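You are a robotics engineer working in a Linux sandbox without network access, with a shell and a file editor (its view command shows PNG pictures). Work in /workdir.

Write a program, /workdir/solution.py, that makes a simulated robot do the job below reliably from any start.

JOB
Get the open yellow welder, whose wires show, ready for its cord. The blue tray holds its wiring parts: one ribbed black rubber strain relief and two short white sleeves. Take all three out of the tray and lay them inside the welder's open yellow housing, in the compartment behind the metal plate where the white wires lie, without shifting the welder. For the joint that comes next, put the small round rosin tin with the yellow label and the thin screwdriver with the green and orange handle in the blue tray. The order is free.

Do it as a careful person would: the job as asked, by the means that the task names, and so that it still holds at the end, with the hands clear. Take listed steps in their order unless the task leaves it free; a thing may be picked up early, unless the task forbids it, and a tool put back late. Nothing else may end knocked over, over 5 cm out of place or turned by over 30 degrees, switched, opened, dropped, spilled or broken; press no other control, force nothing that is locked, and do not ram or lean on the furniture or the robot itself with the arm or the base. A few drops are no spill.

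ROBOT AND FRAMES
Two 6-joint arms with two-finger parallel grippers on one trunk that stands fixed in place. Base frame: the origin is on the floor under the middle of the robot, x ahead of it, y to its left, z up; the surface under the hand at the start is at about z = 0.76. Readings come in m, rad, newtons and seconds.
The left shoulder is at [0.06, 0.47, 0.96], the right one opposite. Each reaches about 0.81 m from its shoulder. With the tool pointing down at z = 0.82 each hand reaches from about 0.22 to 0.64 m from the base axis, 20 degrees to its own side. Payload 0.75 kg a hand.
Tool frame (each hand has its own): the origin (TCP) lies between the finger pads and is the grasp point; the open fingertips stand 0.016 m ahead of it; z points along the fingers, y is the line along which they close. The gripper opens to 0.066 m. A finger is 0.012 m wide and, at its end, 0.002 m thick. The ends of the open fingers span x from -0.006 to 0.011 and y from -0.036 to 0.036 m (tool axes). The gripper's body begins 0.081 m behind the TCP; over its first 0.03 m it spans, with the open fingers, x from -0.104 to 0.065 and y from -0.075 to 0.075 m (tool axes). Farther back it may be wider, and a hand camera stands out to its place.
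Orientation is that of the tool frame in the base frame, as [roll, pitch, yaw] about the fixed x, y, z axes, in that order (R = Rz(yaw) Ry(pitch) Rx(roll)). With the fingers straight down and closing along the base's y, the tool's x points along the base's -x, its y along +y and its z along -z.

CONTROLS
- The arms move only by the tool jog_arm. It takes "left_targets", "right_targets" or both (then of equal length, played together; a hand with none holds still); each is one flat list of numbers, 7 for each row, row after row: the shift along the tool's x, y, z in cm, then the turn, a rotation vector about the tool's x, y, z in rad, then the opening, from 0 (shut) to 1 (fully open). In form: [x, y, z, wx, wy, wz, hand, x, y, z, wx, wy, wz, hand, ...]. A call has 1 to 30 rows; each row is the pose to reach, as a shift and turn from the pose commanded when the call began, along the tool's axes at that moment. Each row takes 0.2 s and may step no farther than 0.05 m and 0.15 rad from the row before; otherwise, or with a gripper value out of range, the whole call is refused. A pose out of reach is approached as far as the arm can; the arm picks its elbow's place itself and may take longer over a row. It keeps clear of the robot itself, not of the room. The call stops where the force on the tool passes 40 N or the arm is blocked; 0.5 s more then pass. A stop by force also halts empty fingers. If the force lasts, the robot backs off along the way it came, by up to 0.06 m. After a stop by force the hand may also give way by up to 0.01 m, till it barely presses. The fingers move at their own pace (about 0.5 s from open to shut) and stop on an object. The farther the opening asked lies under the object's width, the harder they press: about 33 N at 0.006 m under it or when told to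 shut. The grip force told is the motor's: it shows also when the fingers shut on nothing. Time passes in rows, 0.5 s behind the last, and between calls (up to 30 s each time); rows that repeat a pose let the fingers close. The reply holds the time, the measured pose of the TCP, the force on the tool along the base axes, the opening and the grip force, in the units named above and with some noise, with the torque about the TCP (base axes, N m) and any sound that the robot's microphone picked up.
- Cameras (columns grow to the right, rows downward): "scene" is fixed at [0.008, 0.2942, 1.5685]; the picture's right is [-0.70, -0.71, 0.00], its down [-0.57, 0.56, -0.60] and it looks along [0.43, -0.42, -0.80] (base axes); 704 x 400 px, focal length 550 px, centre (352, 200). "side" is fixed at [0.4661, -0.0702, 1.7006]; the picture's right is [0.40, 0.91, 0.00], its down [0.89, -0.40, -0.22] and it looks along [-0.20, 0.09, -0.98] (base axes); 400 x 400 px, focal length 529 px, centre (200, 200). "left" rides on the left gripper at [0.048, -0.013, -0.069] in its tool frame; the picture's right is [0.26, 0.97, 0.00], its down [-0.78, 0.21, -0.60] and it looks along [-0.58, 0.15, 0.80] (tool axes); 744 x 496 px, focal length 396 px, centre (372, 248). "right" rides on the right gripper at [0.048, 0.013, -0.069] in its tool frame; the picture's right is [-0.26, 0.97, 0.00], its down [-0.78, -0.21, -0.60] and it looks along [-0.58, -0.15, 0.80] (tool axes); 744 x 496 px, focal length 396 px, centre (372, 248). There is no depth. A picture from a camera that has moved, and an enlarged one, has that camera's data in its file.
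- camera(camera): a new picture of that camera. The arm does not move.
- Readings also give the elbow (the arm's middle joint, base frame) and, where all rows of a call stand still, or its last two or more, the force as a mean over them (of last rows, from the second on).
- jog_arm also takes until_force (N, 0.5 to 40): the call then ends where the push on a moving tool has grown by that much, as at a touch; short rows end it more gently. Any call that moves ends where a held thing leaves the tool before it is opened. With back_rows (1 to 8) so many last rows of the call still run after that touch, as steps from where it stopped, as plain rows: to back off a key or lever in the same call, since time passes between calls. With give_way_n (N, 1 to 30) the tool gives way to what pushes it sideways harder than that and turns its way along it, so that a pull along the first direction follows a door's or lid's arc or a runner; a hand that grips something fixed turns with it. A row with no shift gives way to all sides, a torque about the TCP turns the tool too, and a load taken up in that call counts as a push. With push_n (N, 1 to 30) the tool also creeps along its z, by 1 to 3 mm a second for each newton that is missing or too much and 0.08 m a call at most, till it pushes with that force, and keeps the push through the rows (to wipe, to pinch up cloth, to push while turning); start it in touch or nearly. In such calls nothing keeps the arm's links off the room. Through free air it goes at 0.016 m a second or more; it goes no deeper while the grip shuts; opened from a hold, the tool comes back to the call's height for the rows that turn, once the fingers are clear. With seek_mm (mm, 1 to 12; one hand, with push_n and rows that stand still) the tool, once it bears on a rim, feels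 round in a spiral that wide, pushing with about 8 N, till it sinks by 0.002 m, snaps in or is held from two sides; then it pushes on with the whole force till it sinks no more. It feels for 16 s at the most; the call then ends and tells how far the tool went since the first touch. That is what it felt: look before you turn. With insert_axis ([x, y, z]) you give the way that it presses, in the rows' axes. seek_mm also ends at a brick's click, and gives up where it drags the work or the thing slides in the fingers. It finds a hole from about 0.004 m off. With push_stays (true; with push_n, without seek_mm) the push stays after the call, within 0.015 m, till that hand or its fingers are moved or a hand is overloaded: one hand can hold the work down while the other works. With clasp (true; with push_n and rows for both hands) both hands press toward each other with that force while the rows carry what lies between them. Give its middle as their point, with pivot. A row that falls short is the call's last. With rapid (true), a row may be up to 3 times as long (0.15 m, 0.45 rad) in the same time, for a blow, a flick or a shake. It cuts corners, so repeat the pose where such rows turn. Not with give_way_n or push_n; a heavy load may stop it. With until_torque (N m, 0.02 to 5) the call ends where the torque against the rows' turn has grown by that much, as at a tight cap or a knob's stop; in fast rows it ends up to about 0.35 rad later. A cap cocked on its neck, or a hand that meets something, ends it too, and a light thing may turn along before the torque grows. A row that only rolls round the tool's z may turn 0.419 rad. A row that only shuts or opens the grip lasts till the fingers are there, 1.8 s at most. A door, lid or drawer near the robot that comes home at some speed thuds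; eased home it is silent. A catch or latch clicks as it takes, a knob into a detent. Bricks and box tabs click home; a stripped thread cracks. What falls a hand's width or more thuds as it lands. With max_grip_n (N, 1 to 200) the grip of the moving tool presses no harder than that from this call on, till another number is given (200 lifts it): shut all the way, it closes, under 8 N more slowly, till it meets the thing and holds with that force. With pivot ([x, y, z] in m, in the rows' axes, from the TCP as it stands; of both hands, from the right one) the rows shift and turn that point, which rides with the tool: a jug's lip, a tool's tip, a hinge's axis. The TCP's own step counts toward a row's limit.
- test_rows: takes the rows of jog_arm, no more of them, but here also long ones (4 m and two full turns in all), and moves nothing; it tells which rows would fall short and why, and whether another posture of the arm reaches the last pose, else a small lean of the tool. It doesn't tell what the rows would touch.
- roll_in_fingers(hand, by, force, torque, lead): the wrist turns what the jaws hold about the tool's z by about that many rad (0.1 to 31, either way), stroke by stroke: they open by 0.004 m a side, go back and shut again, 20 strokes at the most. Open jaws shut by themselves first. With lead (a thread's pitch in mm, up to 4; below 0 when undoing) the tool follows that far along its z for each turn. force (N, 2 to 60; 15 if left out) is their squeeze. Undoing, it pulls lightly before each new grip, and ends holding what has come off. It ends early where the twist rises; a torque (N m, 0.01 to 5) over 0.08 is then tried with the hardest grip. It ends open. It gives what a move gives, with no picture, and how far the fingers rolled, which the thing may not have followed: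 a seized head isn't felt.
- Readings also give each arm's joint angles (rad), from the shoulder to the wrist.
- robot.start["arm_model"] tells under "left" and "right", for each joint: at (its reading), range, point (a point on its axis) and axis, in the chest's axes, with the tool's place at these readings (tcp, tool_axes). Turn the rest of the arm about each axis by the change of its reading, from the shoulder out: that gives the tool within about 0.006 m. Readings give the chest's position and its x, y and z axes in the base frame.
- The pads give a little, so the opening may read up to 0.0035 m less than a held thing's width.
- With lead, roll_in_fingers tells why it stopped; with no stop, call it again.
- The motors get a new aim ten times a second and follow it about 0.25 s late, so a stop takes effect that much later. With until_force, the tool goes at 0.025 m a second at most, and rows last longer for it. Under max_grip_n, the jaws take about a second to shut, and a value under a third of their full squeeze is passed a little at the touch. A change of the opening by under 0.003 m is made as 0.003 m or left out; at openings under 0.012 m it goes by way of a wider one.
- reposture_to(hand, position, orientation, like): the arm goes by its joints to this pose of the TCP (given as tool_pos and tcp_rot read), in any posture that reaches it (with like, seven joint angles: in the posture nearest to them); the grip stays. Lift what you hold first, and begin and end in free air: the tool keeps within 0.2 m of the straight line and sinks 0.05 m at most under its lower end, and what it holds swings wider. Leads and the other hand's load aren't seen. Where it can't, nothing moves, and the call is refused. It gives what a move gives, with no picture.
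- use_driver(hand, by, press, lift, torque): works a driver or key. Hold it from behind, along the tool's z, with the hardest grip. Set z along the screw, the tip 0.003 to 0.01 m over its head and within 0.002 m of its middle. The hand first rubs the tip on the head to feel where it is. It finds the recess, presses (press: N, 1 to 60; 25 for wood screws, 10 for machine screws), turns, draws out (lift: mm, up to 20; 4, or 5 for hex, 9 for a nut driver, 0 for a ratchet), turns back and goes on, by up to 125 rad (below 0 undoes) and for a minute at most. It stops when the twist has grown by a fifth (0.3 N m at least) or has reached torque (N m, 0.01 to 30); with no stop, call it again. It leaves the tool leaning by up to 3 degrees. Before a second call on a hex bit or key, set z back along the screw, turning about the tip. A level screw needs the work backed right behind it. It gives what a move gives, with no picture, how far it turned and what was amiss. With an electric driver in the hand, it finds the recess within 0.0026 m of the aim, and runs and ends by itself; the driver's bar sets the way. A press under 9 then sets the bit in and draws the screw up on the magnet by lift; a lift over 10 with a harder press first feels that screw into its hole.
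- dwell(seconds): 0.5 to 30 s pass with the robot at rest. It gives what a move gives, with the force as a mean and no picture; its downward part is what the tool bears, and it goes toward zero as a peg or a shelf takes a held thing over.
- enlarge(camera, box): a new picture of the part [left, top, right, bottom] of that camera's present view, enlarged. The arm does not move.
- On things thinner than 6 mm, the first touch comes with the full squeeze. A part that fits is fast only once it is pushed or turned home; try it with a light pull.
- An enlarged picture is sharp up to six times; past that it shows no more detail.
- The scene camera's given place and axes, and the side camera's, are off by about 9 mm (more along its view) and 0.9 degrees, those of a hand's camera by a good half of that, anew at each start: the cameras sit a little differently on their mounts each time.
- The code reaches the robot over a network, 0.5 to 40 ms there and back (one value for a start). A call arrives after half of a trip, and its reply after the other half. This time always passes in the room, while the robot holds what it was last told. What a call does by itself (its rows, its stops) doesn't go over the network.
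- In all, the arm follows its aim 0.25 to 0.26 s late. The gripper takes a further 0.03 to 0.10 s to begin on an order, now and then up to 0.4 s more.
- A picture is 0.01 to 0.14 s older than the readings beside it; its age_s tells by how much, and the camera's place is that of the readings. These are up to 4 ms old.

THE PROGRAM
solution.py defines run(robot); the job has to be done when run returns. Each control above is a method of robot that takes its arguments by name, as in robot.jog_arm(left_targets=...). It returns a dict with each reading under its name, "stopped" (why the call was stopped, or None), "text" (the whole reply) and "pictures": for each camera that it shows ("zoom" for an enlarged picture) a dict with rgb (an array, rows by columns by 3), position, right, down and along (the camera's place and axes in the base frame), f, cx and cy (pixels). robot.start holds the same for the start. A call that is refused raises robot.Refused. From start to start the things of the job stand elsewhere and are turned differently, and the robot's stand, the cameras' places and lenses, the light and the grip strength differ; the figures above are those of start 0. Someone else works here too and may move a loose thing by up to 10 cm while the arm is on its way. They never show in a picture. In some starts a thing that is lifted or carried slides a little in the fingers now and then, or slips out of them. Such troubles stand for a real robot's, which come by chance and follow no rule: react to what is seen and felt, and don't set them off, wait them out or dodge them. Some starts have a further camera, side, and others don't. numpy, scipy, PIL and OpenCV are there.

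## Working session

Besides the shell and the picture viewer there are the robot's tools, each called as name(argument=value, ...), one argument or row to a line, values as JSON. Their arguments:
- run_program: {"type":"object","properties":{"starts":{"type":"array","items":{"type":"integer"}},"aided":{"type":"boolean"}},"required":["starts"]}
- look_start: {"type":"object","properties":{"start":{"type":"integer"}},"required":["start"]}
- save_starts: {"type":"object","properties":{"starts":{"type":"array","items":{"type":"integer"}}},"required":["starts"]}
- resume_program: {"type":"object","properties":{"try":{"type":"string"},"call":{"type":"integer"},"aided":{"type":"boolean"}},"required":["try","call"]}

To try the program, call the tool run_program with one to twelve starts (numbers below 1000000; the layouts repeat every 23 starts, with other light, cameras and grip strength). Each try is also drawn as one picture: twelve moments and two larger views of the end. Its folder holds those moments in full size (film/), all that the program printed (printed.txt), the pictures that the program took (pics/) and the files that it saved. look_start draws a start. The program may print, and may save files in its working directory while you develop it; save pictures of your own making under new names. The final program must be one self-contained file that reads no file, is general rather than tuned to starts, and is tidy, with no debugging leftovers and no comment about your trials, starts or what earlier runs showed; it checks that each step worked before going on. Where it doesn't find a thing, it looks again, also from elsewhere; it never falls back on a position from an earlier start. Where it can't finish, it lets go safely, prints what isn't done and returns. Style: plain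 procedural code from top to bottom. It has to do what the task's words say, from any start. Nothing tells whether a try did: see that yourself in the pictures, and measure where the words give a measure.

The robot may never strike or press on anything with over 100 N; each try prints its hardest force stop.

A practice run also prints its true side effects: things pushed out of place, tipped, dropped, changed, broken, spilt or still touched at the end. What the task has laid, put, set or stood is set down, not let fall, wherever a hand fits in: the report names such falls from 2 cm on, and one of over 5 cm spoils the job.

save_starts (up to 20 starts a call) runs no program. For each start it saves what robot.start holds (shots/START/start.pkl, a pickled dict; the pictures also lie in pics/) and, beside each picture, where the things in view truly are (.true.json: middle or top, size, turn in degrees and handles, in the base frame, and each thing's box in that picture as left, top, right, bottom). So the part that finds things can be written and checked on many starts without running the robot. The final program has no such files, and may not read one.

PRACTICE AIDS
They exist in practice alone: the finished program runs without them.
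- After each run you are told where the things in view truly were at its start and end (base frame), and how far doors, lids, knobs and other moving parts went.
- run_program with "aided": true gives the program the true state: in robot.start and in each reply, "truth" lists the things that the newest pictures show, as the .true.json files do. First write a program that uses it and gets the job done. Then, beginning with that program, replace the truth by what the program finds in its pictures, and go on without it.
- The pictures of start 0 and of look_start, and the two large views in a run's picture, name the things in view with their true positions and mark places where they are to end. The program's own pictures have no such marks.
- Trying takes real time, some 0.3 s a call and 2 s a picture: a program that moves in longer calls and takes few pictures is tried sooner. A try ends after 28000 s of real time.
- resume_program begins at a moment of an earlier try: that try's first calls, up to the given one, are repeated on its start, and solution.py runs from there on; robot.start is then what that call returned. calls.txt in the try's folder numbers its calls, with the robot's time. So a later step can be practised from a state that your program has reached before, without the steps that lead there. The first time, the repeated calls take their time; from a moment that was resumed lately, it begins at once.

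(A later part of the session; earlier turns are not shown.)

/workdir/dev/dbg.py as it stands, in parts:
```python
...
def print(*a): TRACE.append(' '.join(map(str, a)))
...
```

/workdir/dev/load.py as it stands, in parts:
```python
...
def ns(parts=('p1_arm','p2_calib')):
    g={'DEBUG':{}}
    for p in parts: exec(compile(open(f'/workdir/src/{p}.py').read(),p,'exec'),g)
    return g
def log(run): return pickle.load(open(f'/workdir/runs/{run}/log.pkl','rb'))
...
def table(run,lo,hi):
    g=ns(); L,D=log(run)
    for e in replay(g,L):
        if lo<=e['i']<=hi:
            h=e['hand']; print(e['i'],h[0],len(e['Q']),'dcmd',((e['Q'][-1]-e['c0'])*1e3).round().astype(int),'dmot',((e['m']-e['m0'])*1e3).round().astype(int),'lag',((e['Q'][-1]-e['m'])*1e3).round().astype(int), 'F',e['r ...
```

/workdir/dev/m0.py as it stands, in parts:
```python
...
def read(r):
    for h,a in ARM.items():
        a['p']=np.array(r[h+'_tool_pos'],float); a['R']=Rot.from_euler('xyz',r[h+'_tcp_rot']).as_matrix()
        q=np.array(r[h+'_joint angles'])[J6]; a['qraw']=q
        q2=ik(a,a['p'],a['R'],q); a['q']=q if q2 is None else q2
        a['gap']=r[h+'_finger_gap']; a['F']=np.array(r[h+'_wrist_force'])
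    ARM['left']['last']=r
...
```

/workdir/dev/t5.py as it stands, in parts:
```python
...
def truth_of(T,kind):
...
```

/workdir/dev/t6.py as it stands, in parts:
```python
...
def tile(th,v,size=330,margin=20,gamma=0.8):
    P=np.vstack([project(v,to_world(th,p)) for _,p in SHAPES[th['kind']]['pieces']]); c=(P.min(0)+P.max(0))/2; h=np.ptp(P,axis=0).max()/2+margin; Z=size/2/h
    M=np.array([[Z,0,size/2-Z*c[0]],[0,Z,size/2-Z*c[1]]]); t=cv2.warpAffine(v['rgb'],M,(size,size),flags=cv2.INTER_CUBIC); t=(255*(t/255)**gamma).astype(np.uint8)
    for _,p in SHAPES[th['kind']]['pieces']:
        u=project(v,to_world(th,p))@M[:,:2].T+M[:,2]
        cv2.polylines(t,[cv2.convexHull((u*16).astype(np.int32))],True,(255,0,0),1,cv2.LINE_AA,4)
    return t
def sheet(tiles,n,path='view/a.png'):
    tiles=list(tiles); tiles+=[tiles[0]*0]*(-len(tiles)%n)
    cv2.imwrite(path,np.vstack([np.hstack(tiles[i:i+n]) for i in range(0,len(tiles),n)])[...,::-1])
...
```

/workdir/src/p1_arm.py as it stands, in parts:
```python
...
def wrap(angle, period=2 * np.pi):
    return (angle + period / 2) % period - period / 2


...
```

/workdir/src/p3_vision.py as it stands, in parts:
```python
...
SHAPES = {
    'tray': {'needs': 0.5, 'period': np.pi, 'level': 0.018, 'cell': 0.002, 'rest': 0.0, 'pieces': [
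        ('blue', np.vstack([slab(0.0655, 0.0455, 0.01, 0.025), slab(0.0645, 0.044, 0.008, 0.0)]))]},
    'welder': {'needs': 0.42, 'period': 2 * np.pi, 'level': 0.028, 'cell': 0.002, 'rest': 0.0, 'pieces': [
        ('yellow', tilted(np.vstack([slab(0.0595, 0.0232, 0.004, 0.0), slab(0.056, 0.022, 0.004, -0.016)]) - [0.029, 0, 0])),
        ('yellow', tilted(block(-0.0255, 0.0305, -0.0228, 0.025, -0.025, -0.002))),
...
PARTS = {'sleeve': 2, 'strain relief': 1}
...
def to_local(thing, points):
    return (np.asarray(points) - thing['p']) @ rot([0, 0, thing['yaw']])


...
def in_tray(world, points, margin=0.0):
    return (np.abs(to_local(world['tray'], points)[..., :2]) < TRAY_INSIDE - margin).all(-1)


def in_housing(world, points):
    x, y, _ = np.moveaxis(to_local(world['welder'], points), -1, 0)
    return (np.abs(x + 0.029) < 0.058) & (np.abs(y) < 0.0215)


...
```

View /workdir/runs/023_start9/film.png

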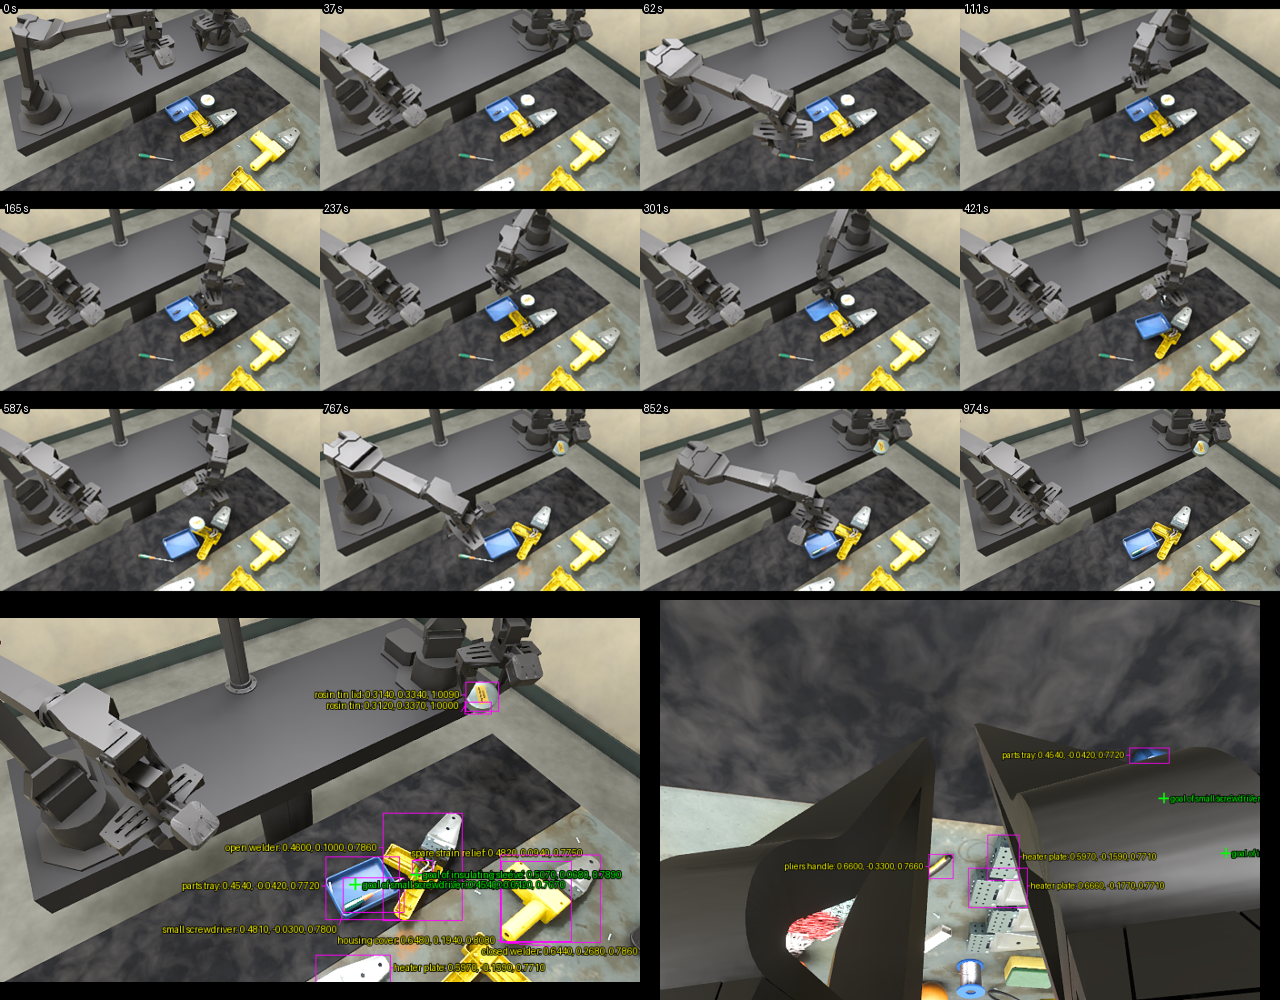

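```bash
cd /workdir && cat > dev/t17.py <<'E'
import sys,time; sys.path.insert(0,'dev')
import t5
from load import *
globals().update(ns(('p1_arm','p2_calib','p3_vision','p4_plan','p5_job')))
from t6 import tile,sheet
def eul(R): r,p,y=Rotation.from_matrix(R).as_euler('xyz'); return np.array([wrap(y+np.pi),p,-wrap(r+np.pi)]).round(2)
def state(L,i):
    last={}
    for n,kw,r in L[:i+1]:
        for k in SHAPES:
            T=t5.truth_of(r.get('truth',[]),k)
            if T and (k!='sleeve' or len(T)==2): last[k]=T
    return last
mm=lambda v:(np.array(v)*1e3).round(1).tolist()
E
python - <<'E'
exec(open('dev/t17.py').read())
L,D=log('023_start9'); a=D['arms'][0]
for i in (46,49,50,51,60,160,170,172,174,176,193,202):
    S=state(L,i); T=S['tray'][0]; print(i,mm(T['p']),[(mm(to_local(T,s['p'])),round(np.degrees(s['yaw']-T['yaw']))) for s in S['sleeve']], L[i][2].get('left_finger_gap'))
S=state(L,160); W={k:S[k][0] for k in ('tray','welder','tin')}; s=[s for s in S['sleeve'] if in_tray(W,s['p'])][0]; s['p'][2]=0.7663
for f in (plan_rod_grasp,plan_end_grasp):
    g=f(a,s,W,[]); print(round(g['cost'],1),eul(g['R']),mm(to_local(W['tray'],g['p'])),g['gap'])
V=dict(D['snaps']); sheet([tile(W['tray']|{'p':W['tray']['p']+[0.0057,-0.004,0]},V[k],420) for k in (146,148,150,152,154,156,158,160,166) if k in V][:8],4)
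print([k for k in V if 140<k<170])
E
```

```text
46 [315.0, 59.0, 760.0] [([-1.0, 5.0, 6.0], 90), ([-26.0, 5.0, 6.0], 90)] None
49 [315.0, 59.0, 760.0] [([-2.0, 5.0, 6.0], 90), ([-59.0, -4.0, 6.0], 90)] 0.019
50 [315.0, 59.0, 760.0] [([-2.0, 5.0, 6.0], 90), ([-59.0, -4.0, 6.0], 90)] 0.019
51 [315.0, 59.0, 760.0] [([-2.0, 5.0, 6.0], 90), ([-59.0, -4.0, 6.0], 90)] None
60 [315.0, 59.0, 760.0] [([-2.0, 5.0, 6.0], 90), ([-59.0, -4.0, 6.0], 90)] None
160 [315.0, 59.0, 760.0] [([-39.0, 133.0, 7.0], 242), ([-60.0, -4.0, 6.0], 90)] None
170 [315.0, 59.0, 760.0] [([-39.0, 133.0, 7.0], 242), ([-60.0, -4.0, 6.0], 90)] 0.019
172 [314.0, 59.0, 760.0] [([-39.0, 134.0, 7.0], 242), ([-60.0, -3.0, 7.0], 89)] 0.0061
174 [315.0, 57.0, 760.0] [([-38.7, 133.7, 7.0], 241), ([-61.1, -3.9, 40.0], 89)] 0.0057
176 [420.0, 28.0, 760.0] [([-72.7, 41.6, 7.0], 265), ([-60.8, -5.4, 49.0], 91)] 0.0057
193 [424.0, 38.0, 760.0] [([-66.2, 54.3, 7.0], 274), ([-58.7, -6.2, 31.0], 90)] 0.0099
202 [424.0, 38.0, 760.0] [([-66.2, 54.3, 7.0], 274), ([-58.7, -6.2, 31.0], 90)] None
11.6 [ 0.   0.5 -0. ] [-62.5, -6.0, 7.7] 0.019
18.2 [-1.57 -0.17 -0.  ] [-55.0, -4.0, 4.8] 0.037000000000000005
[143, 146, 148, 150, 152, 154, 156, 158, 160, 166]
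```

View /workdir/view/a.png

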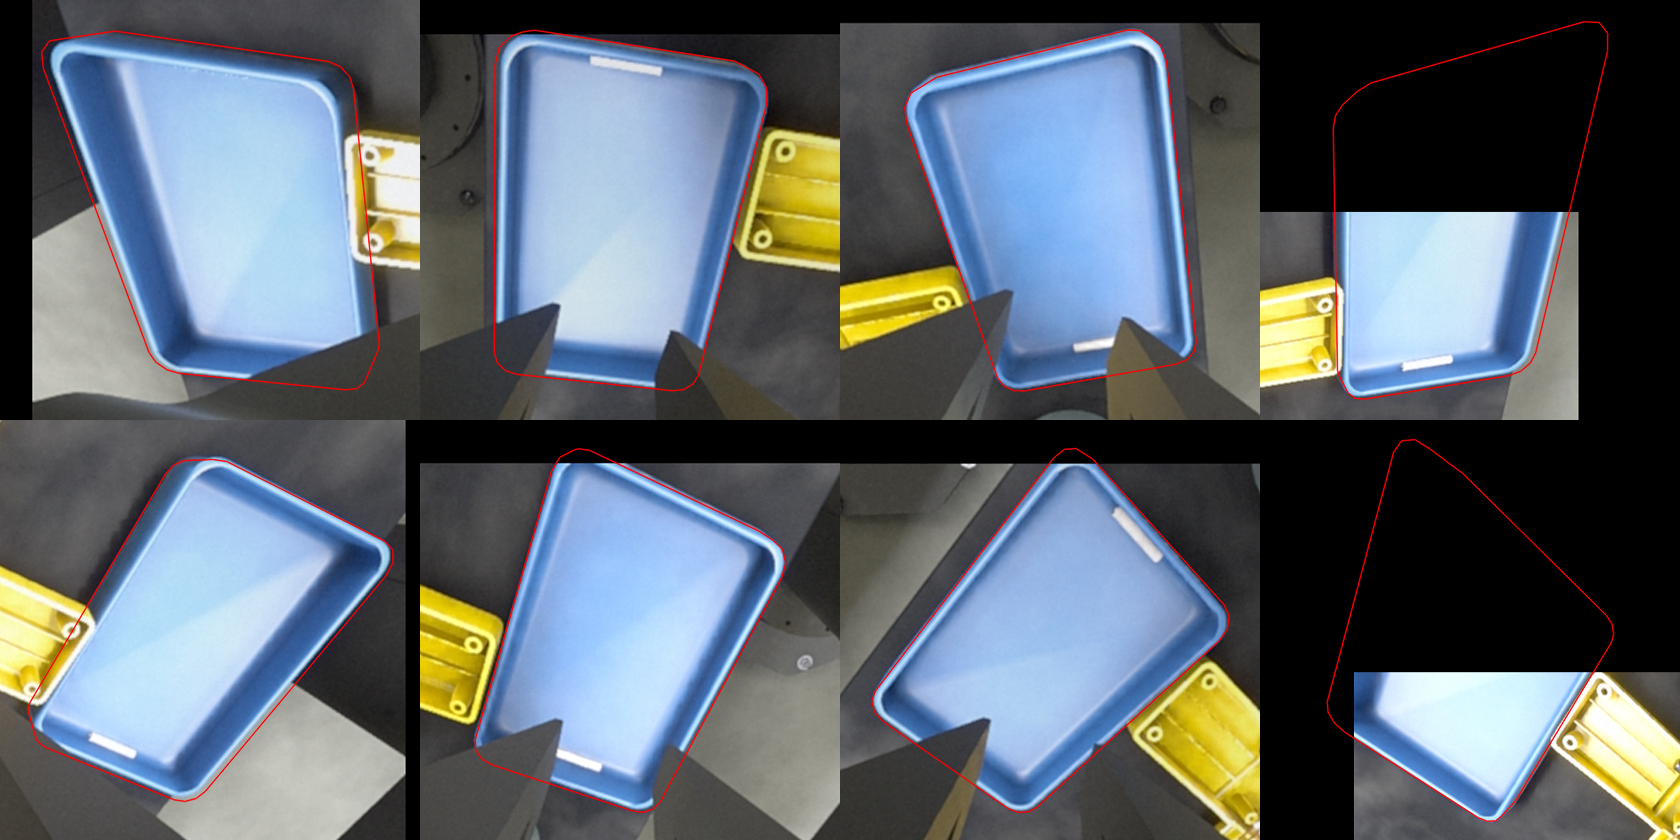

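```bash
cd /workdir && cat > dev/jumps.py <<'E'
exec(open('dev/t17.py').read())
import glob,os
for d in sorted(sum([glob.glob(f'runs/{a}*') for a in sys.argv[1:]],[])):
    if not os.path.exists(d+'/log.pkl'): continue
    L,D=log(os.path.basename(d)); last={}
    for i,(n,kw,r) in enumerate(L):
        for k in SHAPES:
            T=t5.truth_of(r.get('truth',[]),k)
            if not T or (k=='sleeve' and len(T)<2): continue
            for t in T:
                if k in last:
                    o=min(last[k],key=lambda o:np.linalg.norm(o['p']-t['p'])); dd=np.linalg.norm(o['p']-t['p'])
                    if k=='sleeve' and dd>0.008:
                        other=[u for u in T if u is not t][0]; o=max(last[k],key=lambda o:np.linalg.norm(o['p']-other['p']))
                    gaps=[x[2].get(h+'_grasp_force',0) for x in L[max(i-1,0):i+1] for h in ('left','right')]
                    if dd>0.008 and max(gaps)<10 and o['p'][2]<0.775 and not (k in PARTS and in_housing({'welder':last['welder'][0]},t['p'])):
                        Tr=last['tray'][0]; print(d[5:],i,k,mm(t['p']-o['p']),round(np.degrees(wrap(t['yaw']-o['yaw']))),'in tray frame',mm(to_local(Tr,t['p'])))
            last[k]=T
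E
python dev/jumps.py 012 013 014 015 016 023 | grep -v 'start9 [1-4][0-9][0-9]' | cut -c1-140; grep -A12 "^\[31[0-9]\]" runs/023_start9/trace.txt | cut -c1-150 | head -20;  sed -n '/screwd/,$p' runs/023_start7/trace.txt | tail -22| cut -c1-150
```

```text
015_start2 227 sleeve [-27.0, 13.0, 0.0] 0 in tray frame [-40.0, -22.0, 6.0]
023_start9 49 sleeve [-9.0, 33.0, 0.0] 0 in tray frame [-59.0, -4.0, 6.0]
[310] lower [1.5, -1.3, 7.3] gap 0.0631
   ## call 312 open welder moved [4.0, 0.0, 1.0]
[314] set_down [-19.1, -2.9, 14.2]
[319] track True tin m0.63 e[7.1, -5.0, -14.8] 0
[323] track True tray m0.85 e[5.3, -6.2, 0.0] -0
[326] hover True [1.0, 0.0, 6.1] R[-1.57, 0.15, -0.0] dR[0.1, 0.5, -0.2] gap 0.0661
[327]   hover fit tin m0.19 e[4.6, -16.0, -14.8] 0 moved [-2.5, -11.0, 0.0] seen 1.0
[327] pick_up tin FAILED
[332] track True tin m0.64 e[6.6, -5.0, -14.8] 0
[336] track True tray m0.88 e[4.3, -7.5, 0.0] -1
[341] hover True [0.5, -0.6, 0.7] R[-1.57, 0.15, -0.0] dR[0.5, 1.0, 0.1] gap 0.0661
[342]   hover fit tin m0.17 e[5.1, -16.0, -14.8] 0 moved [-1.5, -11.0, 0.0] seen 1.0
[346] lower [0.3, 1.0, -1.0] gap 0.0661
[351] pick_up tin centre [0.3, 0.0, 9.6] gap 0.06
[351] plan_tray cost 16.6 at [14.0, 4.5, 10.3]
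[354] hover True [-0.4, 0.3, 5.0] R[-0.43, 0.33, -0.12] dR[-0.2, 0.4, -0.2] gap 0.06
[202] track True tray m0.72 e[-4.5, -2.0, 0.0] -0
[207] track True screwd m0.86 e[-4.5, -1.7, 1.0] 0
[211] track True tray m0.75 e[-4.5, -2.0, 0.0] 0
[216] hover True [-0.5, -0.2, 1.2] R[0.4, 0.0, -0.0] dR[-0.1, 1.1, -0.3] gap 0.03
[217]   hover fit screwd m0.71 e[-4.0, -1.7, 1.0] 0 moved [0.5, 0.0, 0.0] seen 0.85
[222] lower [-0.2, -0.0, -1.0] gap 0.03
[226] pick_up screwdriver centre [34.1, 0.0, -2.8] gap 0.0123
[226] plan_tray cost 22.2 at [11.0, 30.0, 31.3]
[229] hover True [0.5, 0.6, 5.7] R[-1.34, 0.0, 0.4] dR[0.4, -0.3, -0.0] gap 0.0123
[235] lower [-0.2, 0.1, 0.9] gap 0.0123
[239] set_down [11.2, 30.1, 10.8]
[245] track False screwd m0.00 e[6.3, 7.0, -15.2] -24
[249] track False screwd m0.00 e[6.3, 7.0, -15.2] -24
[253] track False screwd m0.00 e[6.3, 7.0, -15.2] -24
[258] track True screwd m0.49 e[1.3, 12.5, -15.2] -7
[263] track False screwd m0.49 e[1.3, 12.5, -15.2] -7
[267] track False screwd m0.49 e[1.3, 12.5, -15.2] -7
[272] track False screwd m0.49 e[1.3, 12.5, -15.2] -7
[277] track False screwd m0.49 e[1.3, 12.5, -15.2] -7
[283] track False screwd m0.49 e[1.3, 12.5, -15.2] -7
[287] track False screwd m0.49 e[1.3, 12.5, -15.2] -7
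Not done: the screwdriver is not in the tray.
```

```bash
cd /workdir && grep -B4 -A1 "parts tray moved" runs/023_start8/trace.txt | cut -c1-150; grep -B3 FAILED runs/023_start1/trace.txt runs/023_start5/trace.txt -h | cut -c1-150; python - <<'E'
import sys; sys.path.insert(0,'dev')
from load import *
table('023_start8',57,63); print()
table('023_start1',94,99); print(); table('023_start1',118,122); print(); table('023_start1',142,146)
E
```

```text
[46] parts_in_housing none
[53] hover True [-0.1, 0.0, 0.3] R[0.02, 0.5, -0.0] dR[-0.8, 0.8, -0.1] gap 0.0192
[54]   hover fit sleeve m0.81 e[2.2, 0.4, 0.3] -2 moved [0.2, 0.0, 0.0] seen 1.0
[59] lower [0.2, -0.4, 0.4] gap 0.0192
   ## call 61 parts tray moved [-11.0, 23.0, 1.0]
[63] pick_up sleeve centre [-0.8, 0.0, 2.5] gap 0.0028
--
[86] parts_in_housing sleeve m0.58 e[2.0, 0.4, 1.8] -0 IN
[90] hover True [1.0, 0.5, 5.3] R[-2.83, 0.5, -0.0] dR[0.4, -0.1, 0.1] gap 0.0192
[91]   hover fit sleeve m0.72 e[-0.1, -0.1, 0.3] 4 moved [-0.7, -0.7, 0.0] seen 1.0
[96] lower [0.7, -0.3, 0.5] gap 0.0192
   ## call 98 parts tray moved [-6.0, 8.0, 4.0]
[100] pick_up sleeve centre [-1.2, -0.0, 2.9] gap 0.0032
[90] hover True [1.0, 0.2, 5.7] R[0.02, 0.5, -0.0] dR[-0.3, 0.3, 0.1] gap 0.0129
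[91]   hover fit sleeve m0.73 e[-4.5, -1.9, 0.3] 1 moved [0.7, 0.0, 0.0] seen 1.0
[96] lower [-0.4, -0.1, -0.1] gap 0.0129
[101] pick_up sleeve FAILED
--
[113] hover True [-0.3, 0.2, 4.9] R[-0.23, 0.5, -0.0] dR[-0.2, 0.3, -0.3] gap 0.019
[114]   hover fit sleeve m0.78 e[-4.9, -1.6, 0.3] 0 moved [0.4, 0.7, 0.0] seen 1.0
[119] lower [0.2, -0.3, -0.4] gap 0.019
[124] pick_up sleeve FAILED
--
[136] hover True [-0.8, 0.6, 3.9] R[-0.25, 0.5, -0.0] dR[-0.6, 0.3, 0.2] gap 0.019
[137]   hover fit sleeve m0.77 e[-5.0, -0.5, 0.3] 1 moved [0.2, 1.4, 0.0] seen 1.0
[143] lower [0.6, 0.3, 0.1] gap 0.019
[148] pick_up sleeve FAILED
--
[52] hover True [-0.2, -0.1, -0.8] R[0.06, 0.5, -0.0] dR[-0.8, 0.5, 0.2] gap 0.019
[53]   hover fit sleeve m0.75 e[3.3, 5.1, 0.3] 4 moved [1.7, 0.7, 0.0] seen 1.0
[57] lower [0.2, 0.3, -0.0] gap 0.019
[62] pick_up sleeve FAILED
57 l 3 dcmd [ 0 22 -9 -1  0  2] dmot [ 0 20 -7  2 -1  0] lag [ 0 -6 -9 -1  2 -3] F [-5.3, 12.0, 3.4] 1.76 0.0192
58 l 2 dcmd [-1  8 -3  2 -1  0] dmot [ 0  6 -2 -2  1  4] lag [ -1  -4 -11   3  -1  -7] F [-3.0, 7.0, 6.1] 1.75 0.0192
59 l 2 dcmd [ 1  1  0 -2  1  4] dmot [ 0  1 -1  0 -1  0] lag [  0  -4 -10   1   1  -4] F [-5.1, 13.6, 3.4] 1.75 0.0192
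60 l 2 dcmd [  0 -28   8   0  -1   0] dmot [-1  0  0  2 -1 -3] lag [  0 -32  -3  -2   1   0] F [2.6, -5.0, -4.2] 1.75 0.0192
61 l 3 dcmd [0 0 0 0 0 0] dmot [-1  0 -1 -3  2  5] lag [  1 -32  -1   1   0  -5] F [4.2, -9.7, -0.1] 1.75 0.0028
62 l 1 dcmd [0 0 0 0 0 0] dmot [0 0 0 0 0 0] lag [  1 -32  -1   1   0  -5] F [3.9, -10.6, 0.3] 1.75 0.0028
63 l 7 dcmd [ -1 -98  48  -1   1   2] dmot [  0 -89  44   2  -2  -4] lag [  0 -41   2  -1   2   0] F [6.5, -13.9, -8.4] 1.8 0.0028

94 l 3 dcmd [-3 18 -9  3 -3 -3] dmot [  0  21 -10   1  -7   1] lag [  0  -4 -18  -3   7  -2] F [-8.4, 18.8, 3.7] 1.33 0.0129
95 l 3 dcmd [-1 16 -6  1 -7  1] dmot [ 0 14 -2  0 -3  4] lag [ -1  -2 -21  -1   3  -4] F [-7.9, 16.1, 4.3] 1.32 0.0129
96 l 2 dcmd [-3  7 -3  0 -3  4] dmot [-1  8 -5  1 -1  0] lag [ -3  -3 -19  -3   1  -1] F [-7.7, 17.0, 5.2] 1.32 0.0129
97 l 2 dcmd [  3 -35   9   1  -1   0] dmot [-1  0 -3  0 -3  1] lag [  0 -37  -8  -1   3  -2] F [4.9, -11.8, -4.5] 1.32 0.0125
98 l 3 dcmd [0 0 0 0 0 0] dmot [ 1 -2  1 -2  2  0] lag [  0 -35  -8   1   1  -1] F [-2.2, 8.4, -3.5] 1.32 0.0
99 l 3 dcmd [0 0 0 0 0 0] dmot [ 0  0  0  1  1 -1] lag [  0 -35  -8  -1  -1   0] F [-2.0, 7.9, -2.7] 1.32 0.0129

118 l 5 dcmd [ -1  20 -25   2  -2   0] dmot [ 0 19 -7 -5 -6  8] lag [  0  -2 -21   3   7  -9] F [-7.4, 16.5, 5.3] 1.44 0.019
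119 l 2 dcmd [ 0  6  0 -5 -6  8] dmot [ 0  8 -5  2  1  1] lag [  0  -5 -16  -4  -1  -1] F [-6.3, 15.9, 6.0] 1.44 0.019
120 l 2 dcmd [  0 -33   6   2   1   1] dmot [ 0 -1 -1 -5 -1  4] lag [  0 -37  -9   3   2  -4] F [4.5, -7.7, -4.9] 1.43 0.019
121 l 3 dcmd [0 0 0 0 0 0] dmot [ 1 -3 -1  3  1  0] lag [ -1 -34  -8   0   1  -4] F [1.5, -0.9, -3.1] 1.43 0.0
122 l 3 dcmd [0 0 0 0 0 0] dmot [0 0 0 0 0 0] lag [ -1 -34  -8   0   1  -4] F [1.9, -1.9, -4.4] 1.43 0.019

142 l 2 dcmd [3 7 0 0 4 3] dmot [ 1  3  2 -5 -3  3] lag [  3  -4 -11   3   4  -5] F [-2.3, 7.8, 4.2] 1.41 0.019
143 l 2 dcmd [ 1  0  1 -5 -3  3] dmot [ 0  2  0  1  0 -2] lag [  5  -6 -10  -3   1   0] F [-5.3, 13.4, 4.6] 1.41 0.019
144 l 2 dcmd [ -4 -34   5   1   0  -2] dmot [ 0  1 -8  5 10 -7] lag [  1 -41   3  -7  -8   6] F [-4.0, 8.8, -3.1] 1.4 0.019
145 l 3 dcmd [0 0 0 0 0 0] dmot [ 0 -2  2 -5  0  6] lag [  0 -39   1  -2  -8  -1] F [0.9, 0.6, -3.9] 1.41 0.0
146 l 3 dcmd [0 0 0 0 0 0] dmot [-1  1 -2  1 -3 -4] lag [  1 -40   3  -3  -5   3] F [3.3, -7.6, -3.4] 1.4 0.019
```

```bash
cd /workdir && cat > dev/x1.py <<'E'
def show(r):
    print(r['time'],r['left_finger_gap'],r['left_grasp_force'],r['left_tool_pos'],[(t['name'][:6],t['centre'],t['yaw']) for t in r['truth'] if t['name'] in ('parts tray','insulating sleeve')])
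def run(robot):
    show(robot.jog_arm(left_targets=[0,0,0,0,0,0,0]*2,max_grip_n=6))
    show(robot.jog_arm(left_targets=[0,0,0,0,0,0,0]*3))
    show(robot.jog_arm(left_targets=[0,0,0,0,0,0,0]*3,max_grip_n=15))
    show(robot.jog_arm(left_targets=[0,0,0,0,0,0,0]*3,max_grip_n=200))
    show(robot.jog_arm(left_targets=[0,0,-2,0,0,0,0,0,0,-4,0,0,0,0]))
E
cp dev/x1.py solution.py
```

```text
(no output)
```

resume_program(
  try="023_start8",
  call=60,
  aided=true,
)

```text
start 8: the program ran to its end; ended at 122 s after 5 calls; force stops 0; side effects: sleeve is still touched; picture: runs/024_start8/film.png
truly, at the start (base frame, m): spare strain relief middle [0.32, 0.03, 0.772], turned -90.0 degrees; open welder middle [0.422, 0.114, 0.786], turned -90.0 degrees; insulating sleeve middle [0.32, 0.06, 0.766], turned 0.0 degrees; insulating sleeve middle [0.32, 0.085, 0.766], turned 0.0 degrees; rosin tin middle [0.34, 0.19, 0.77], turned -90.0 degrees; parts tray middle [0.315, 0.059, 0.772], turned -90.0 degrees; small screwdriver middle [0.379, -0.173, 0.766], turned -101.0 degrees; rosin tin lid middle [0.34, 0.19, 0.779], turned -90.0 degrees; short screw middle [0.585, 0.16, 0.762], turned 20.0 degrees; housing cover middle [0.648, 0.194, 0.808], turned -86.0 degrees; closed welder middle [0.644, 0.268, 0.786], turned -86.0 degrees; short screw middle [0.61, 0.44, 0.762], turned 160.0 degrees
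truly, at the end (base frame, m): spare strain relief middle [0.316, 0.031, 0.771], turned -90.0 degrees; open welder middle [0.422, 0.114, 0.786], turned -90.0 degrees; insulating sleeve middle [0.32, 0.062, 0.766], turned 0.0 degrees; insulating sleeve middle [0.305, 0.081, 0.799], turned 3.0 degrees; rosin tin middle [0.34, 0.19, 0.77], turned -90.0 degrees; parts tray middle [0.315, 0.06, 0.772], turned -90.0 degrees; small screwdriver middle [0.379, -0.173, 0.766], turned -101.0 degrees; rosin tin lid middle [0.34, 0.19, 0.779], turned -90.0 degrees; short screw middle [0.585, 0.16, 0.762], turned 20.0 degrees; short screw middle [0.58, -0.405, 0.762], turned -70.0 degrees; housing cover middle [0.648, 0.194, 0.808], turned -86.0 degrees; heater plate middle [0.597, -0.159, 0.771], turned -92.0 degrees; housing cover middle [0.717, 0.028, 0.773], turned -82.0 degrees; long-nose pliers middle [0.664, -0.366, 0.766], turned -35.0 degrees; pliers handle middle [0.66, -0.33, 0.766], turned to 0.0 degrees (shut 0.0, open 28.0); closed welder middle [0.644, 0.268, 0.786], turned -86.0 degrees
truly, parts that move: pliers handle turns from 0 (shut) to 28 (open) degrees: 0 at the start, 0 to 0 on the way, 0 at the end
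117.2 0.0036 8.5 [0.3167, 0.0877, 0.7835] [('insula', [0.32, 0.062, 0.766], 0.0), ('insula', [0.321, 0.085, 0.767], 3.0), ('parts ', [0.315, 0.06, 0.772], -90.0)]
118.3 0.0036 8.9 [0.3167, 0.0877, 0.7835] [('insula', [0.32, 0.062, 0.766], 0.0), ('insula', [0.321, 0.085, 0.767], 3.0), ('parts ', [0.315, 0.06, 0.772], -90.0)]
119.5 0.0032 17.3 [0.3169, 0.0876, 0.7836] [('insula', [0.32, 0.062, 0.766], 0.0), ('insula', [0.321, 0.085, 0.767], 3.0), ('parts ', [0.315, 0.06, 0.772], -90.0)]
120.6 0.0032 33.9 [0.3163, 0.0877, 0.7833] [('insula', [0.32, 0.062, 0.766], 0.0), ('insula', [0.321, 0.085, 0.767], 3.0), ('parts ', [0.315, 0.06, 0.772], -90.0)]
121.5 0.0032 33.1 [0.3009, 0.084, 0.8152] [('insula', [0.32, 0.062, 0.766], 0.0), ('insula', [0.305, 0.081, 0.799], 3.0), ('parts ', [0.315, 0.06, 0.772], -90.0)]
```

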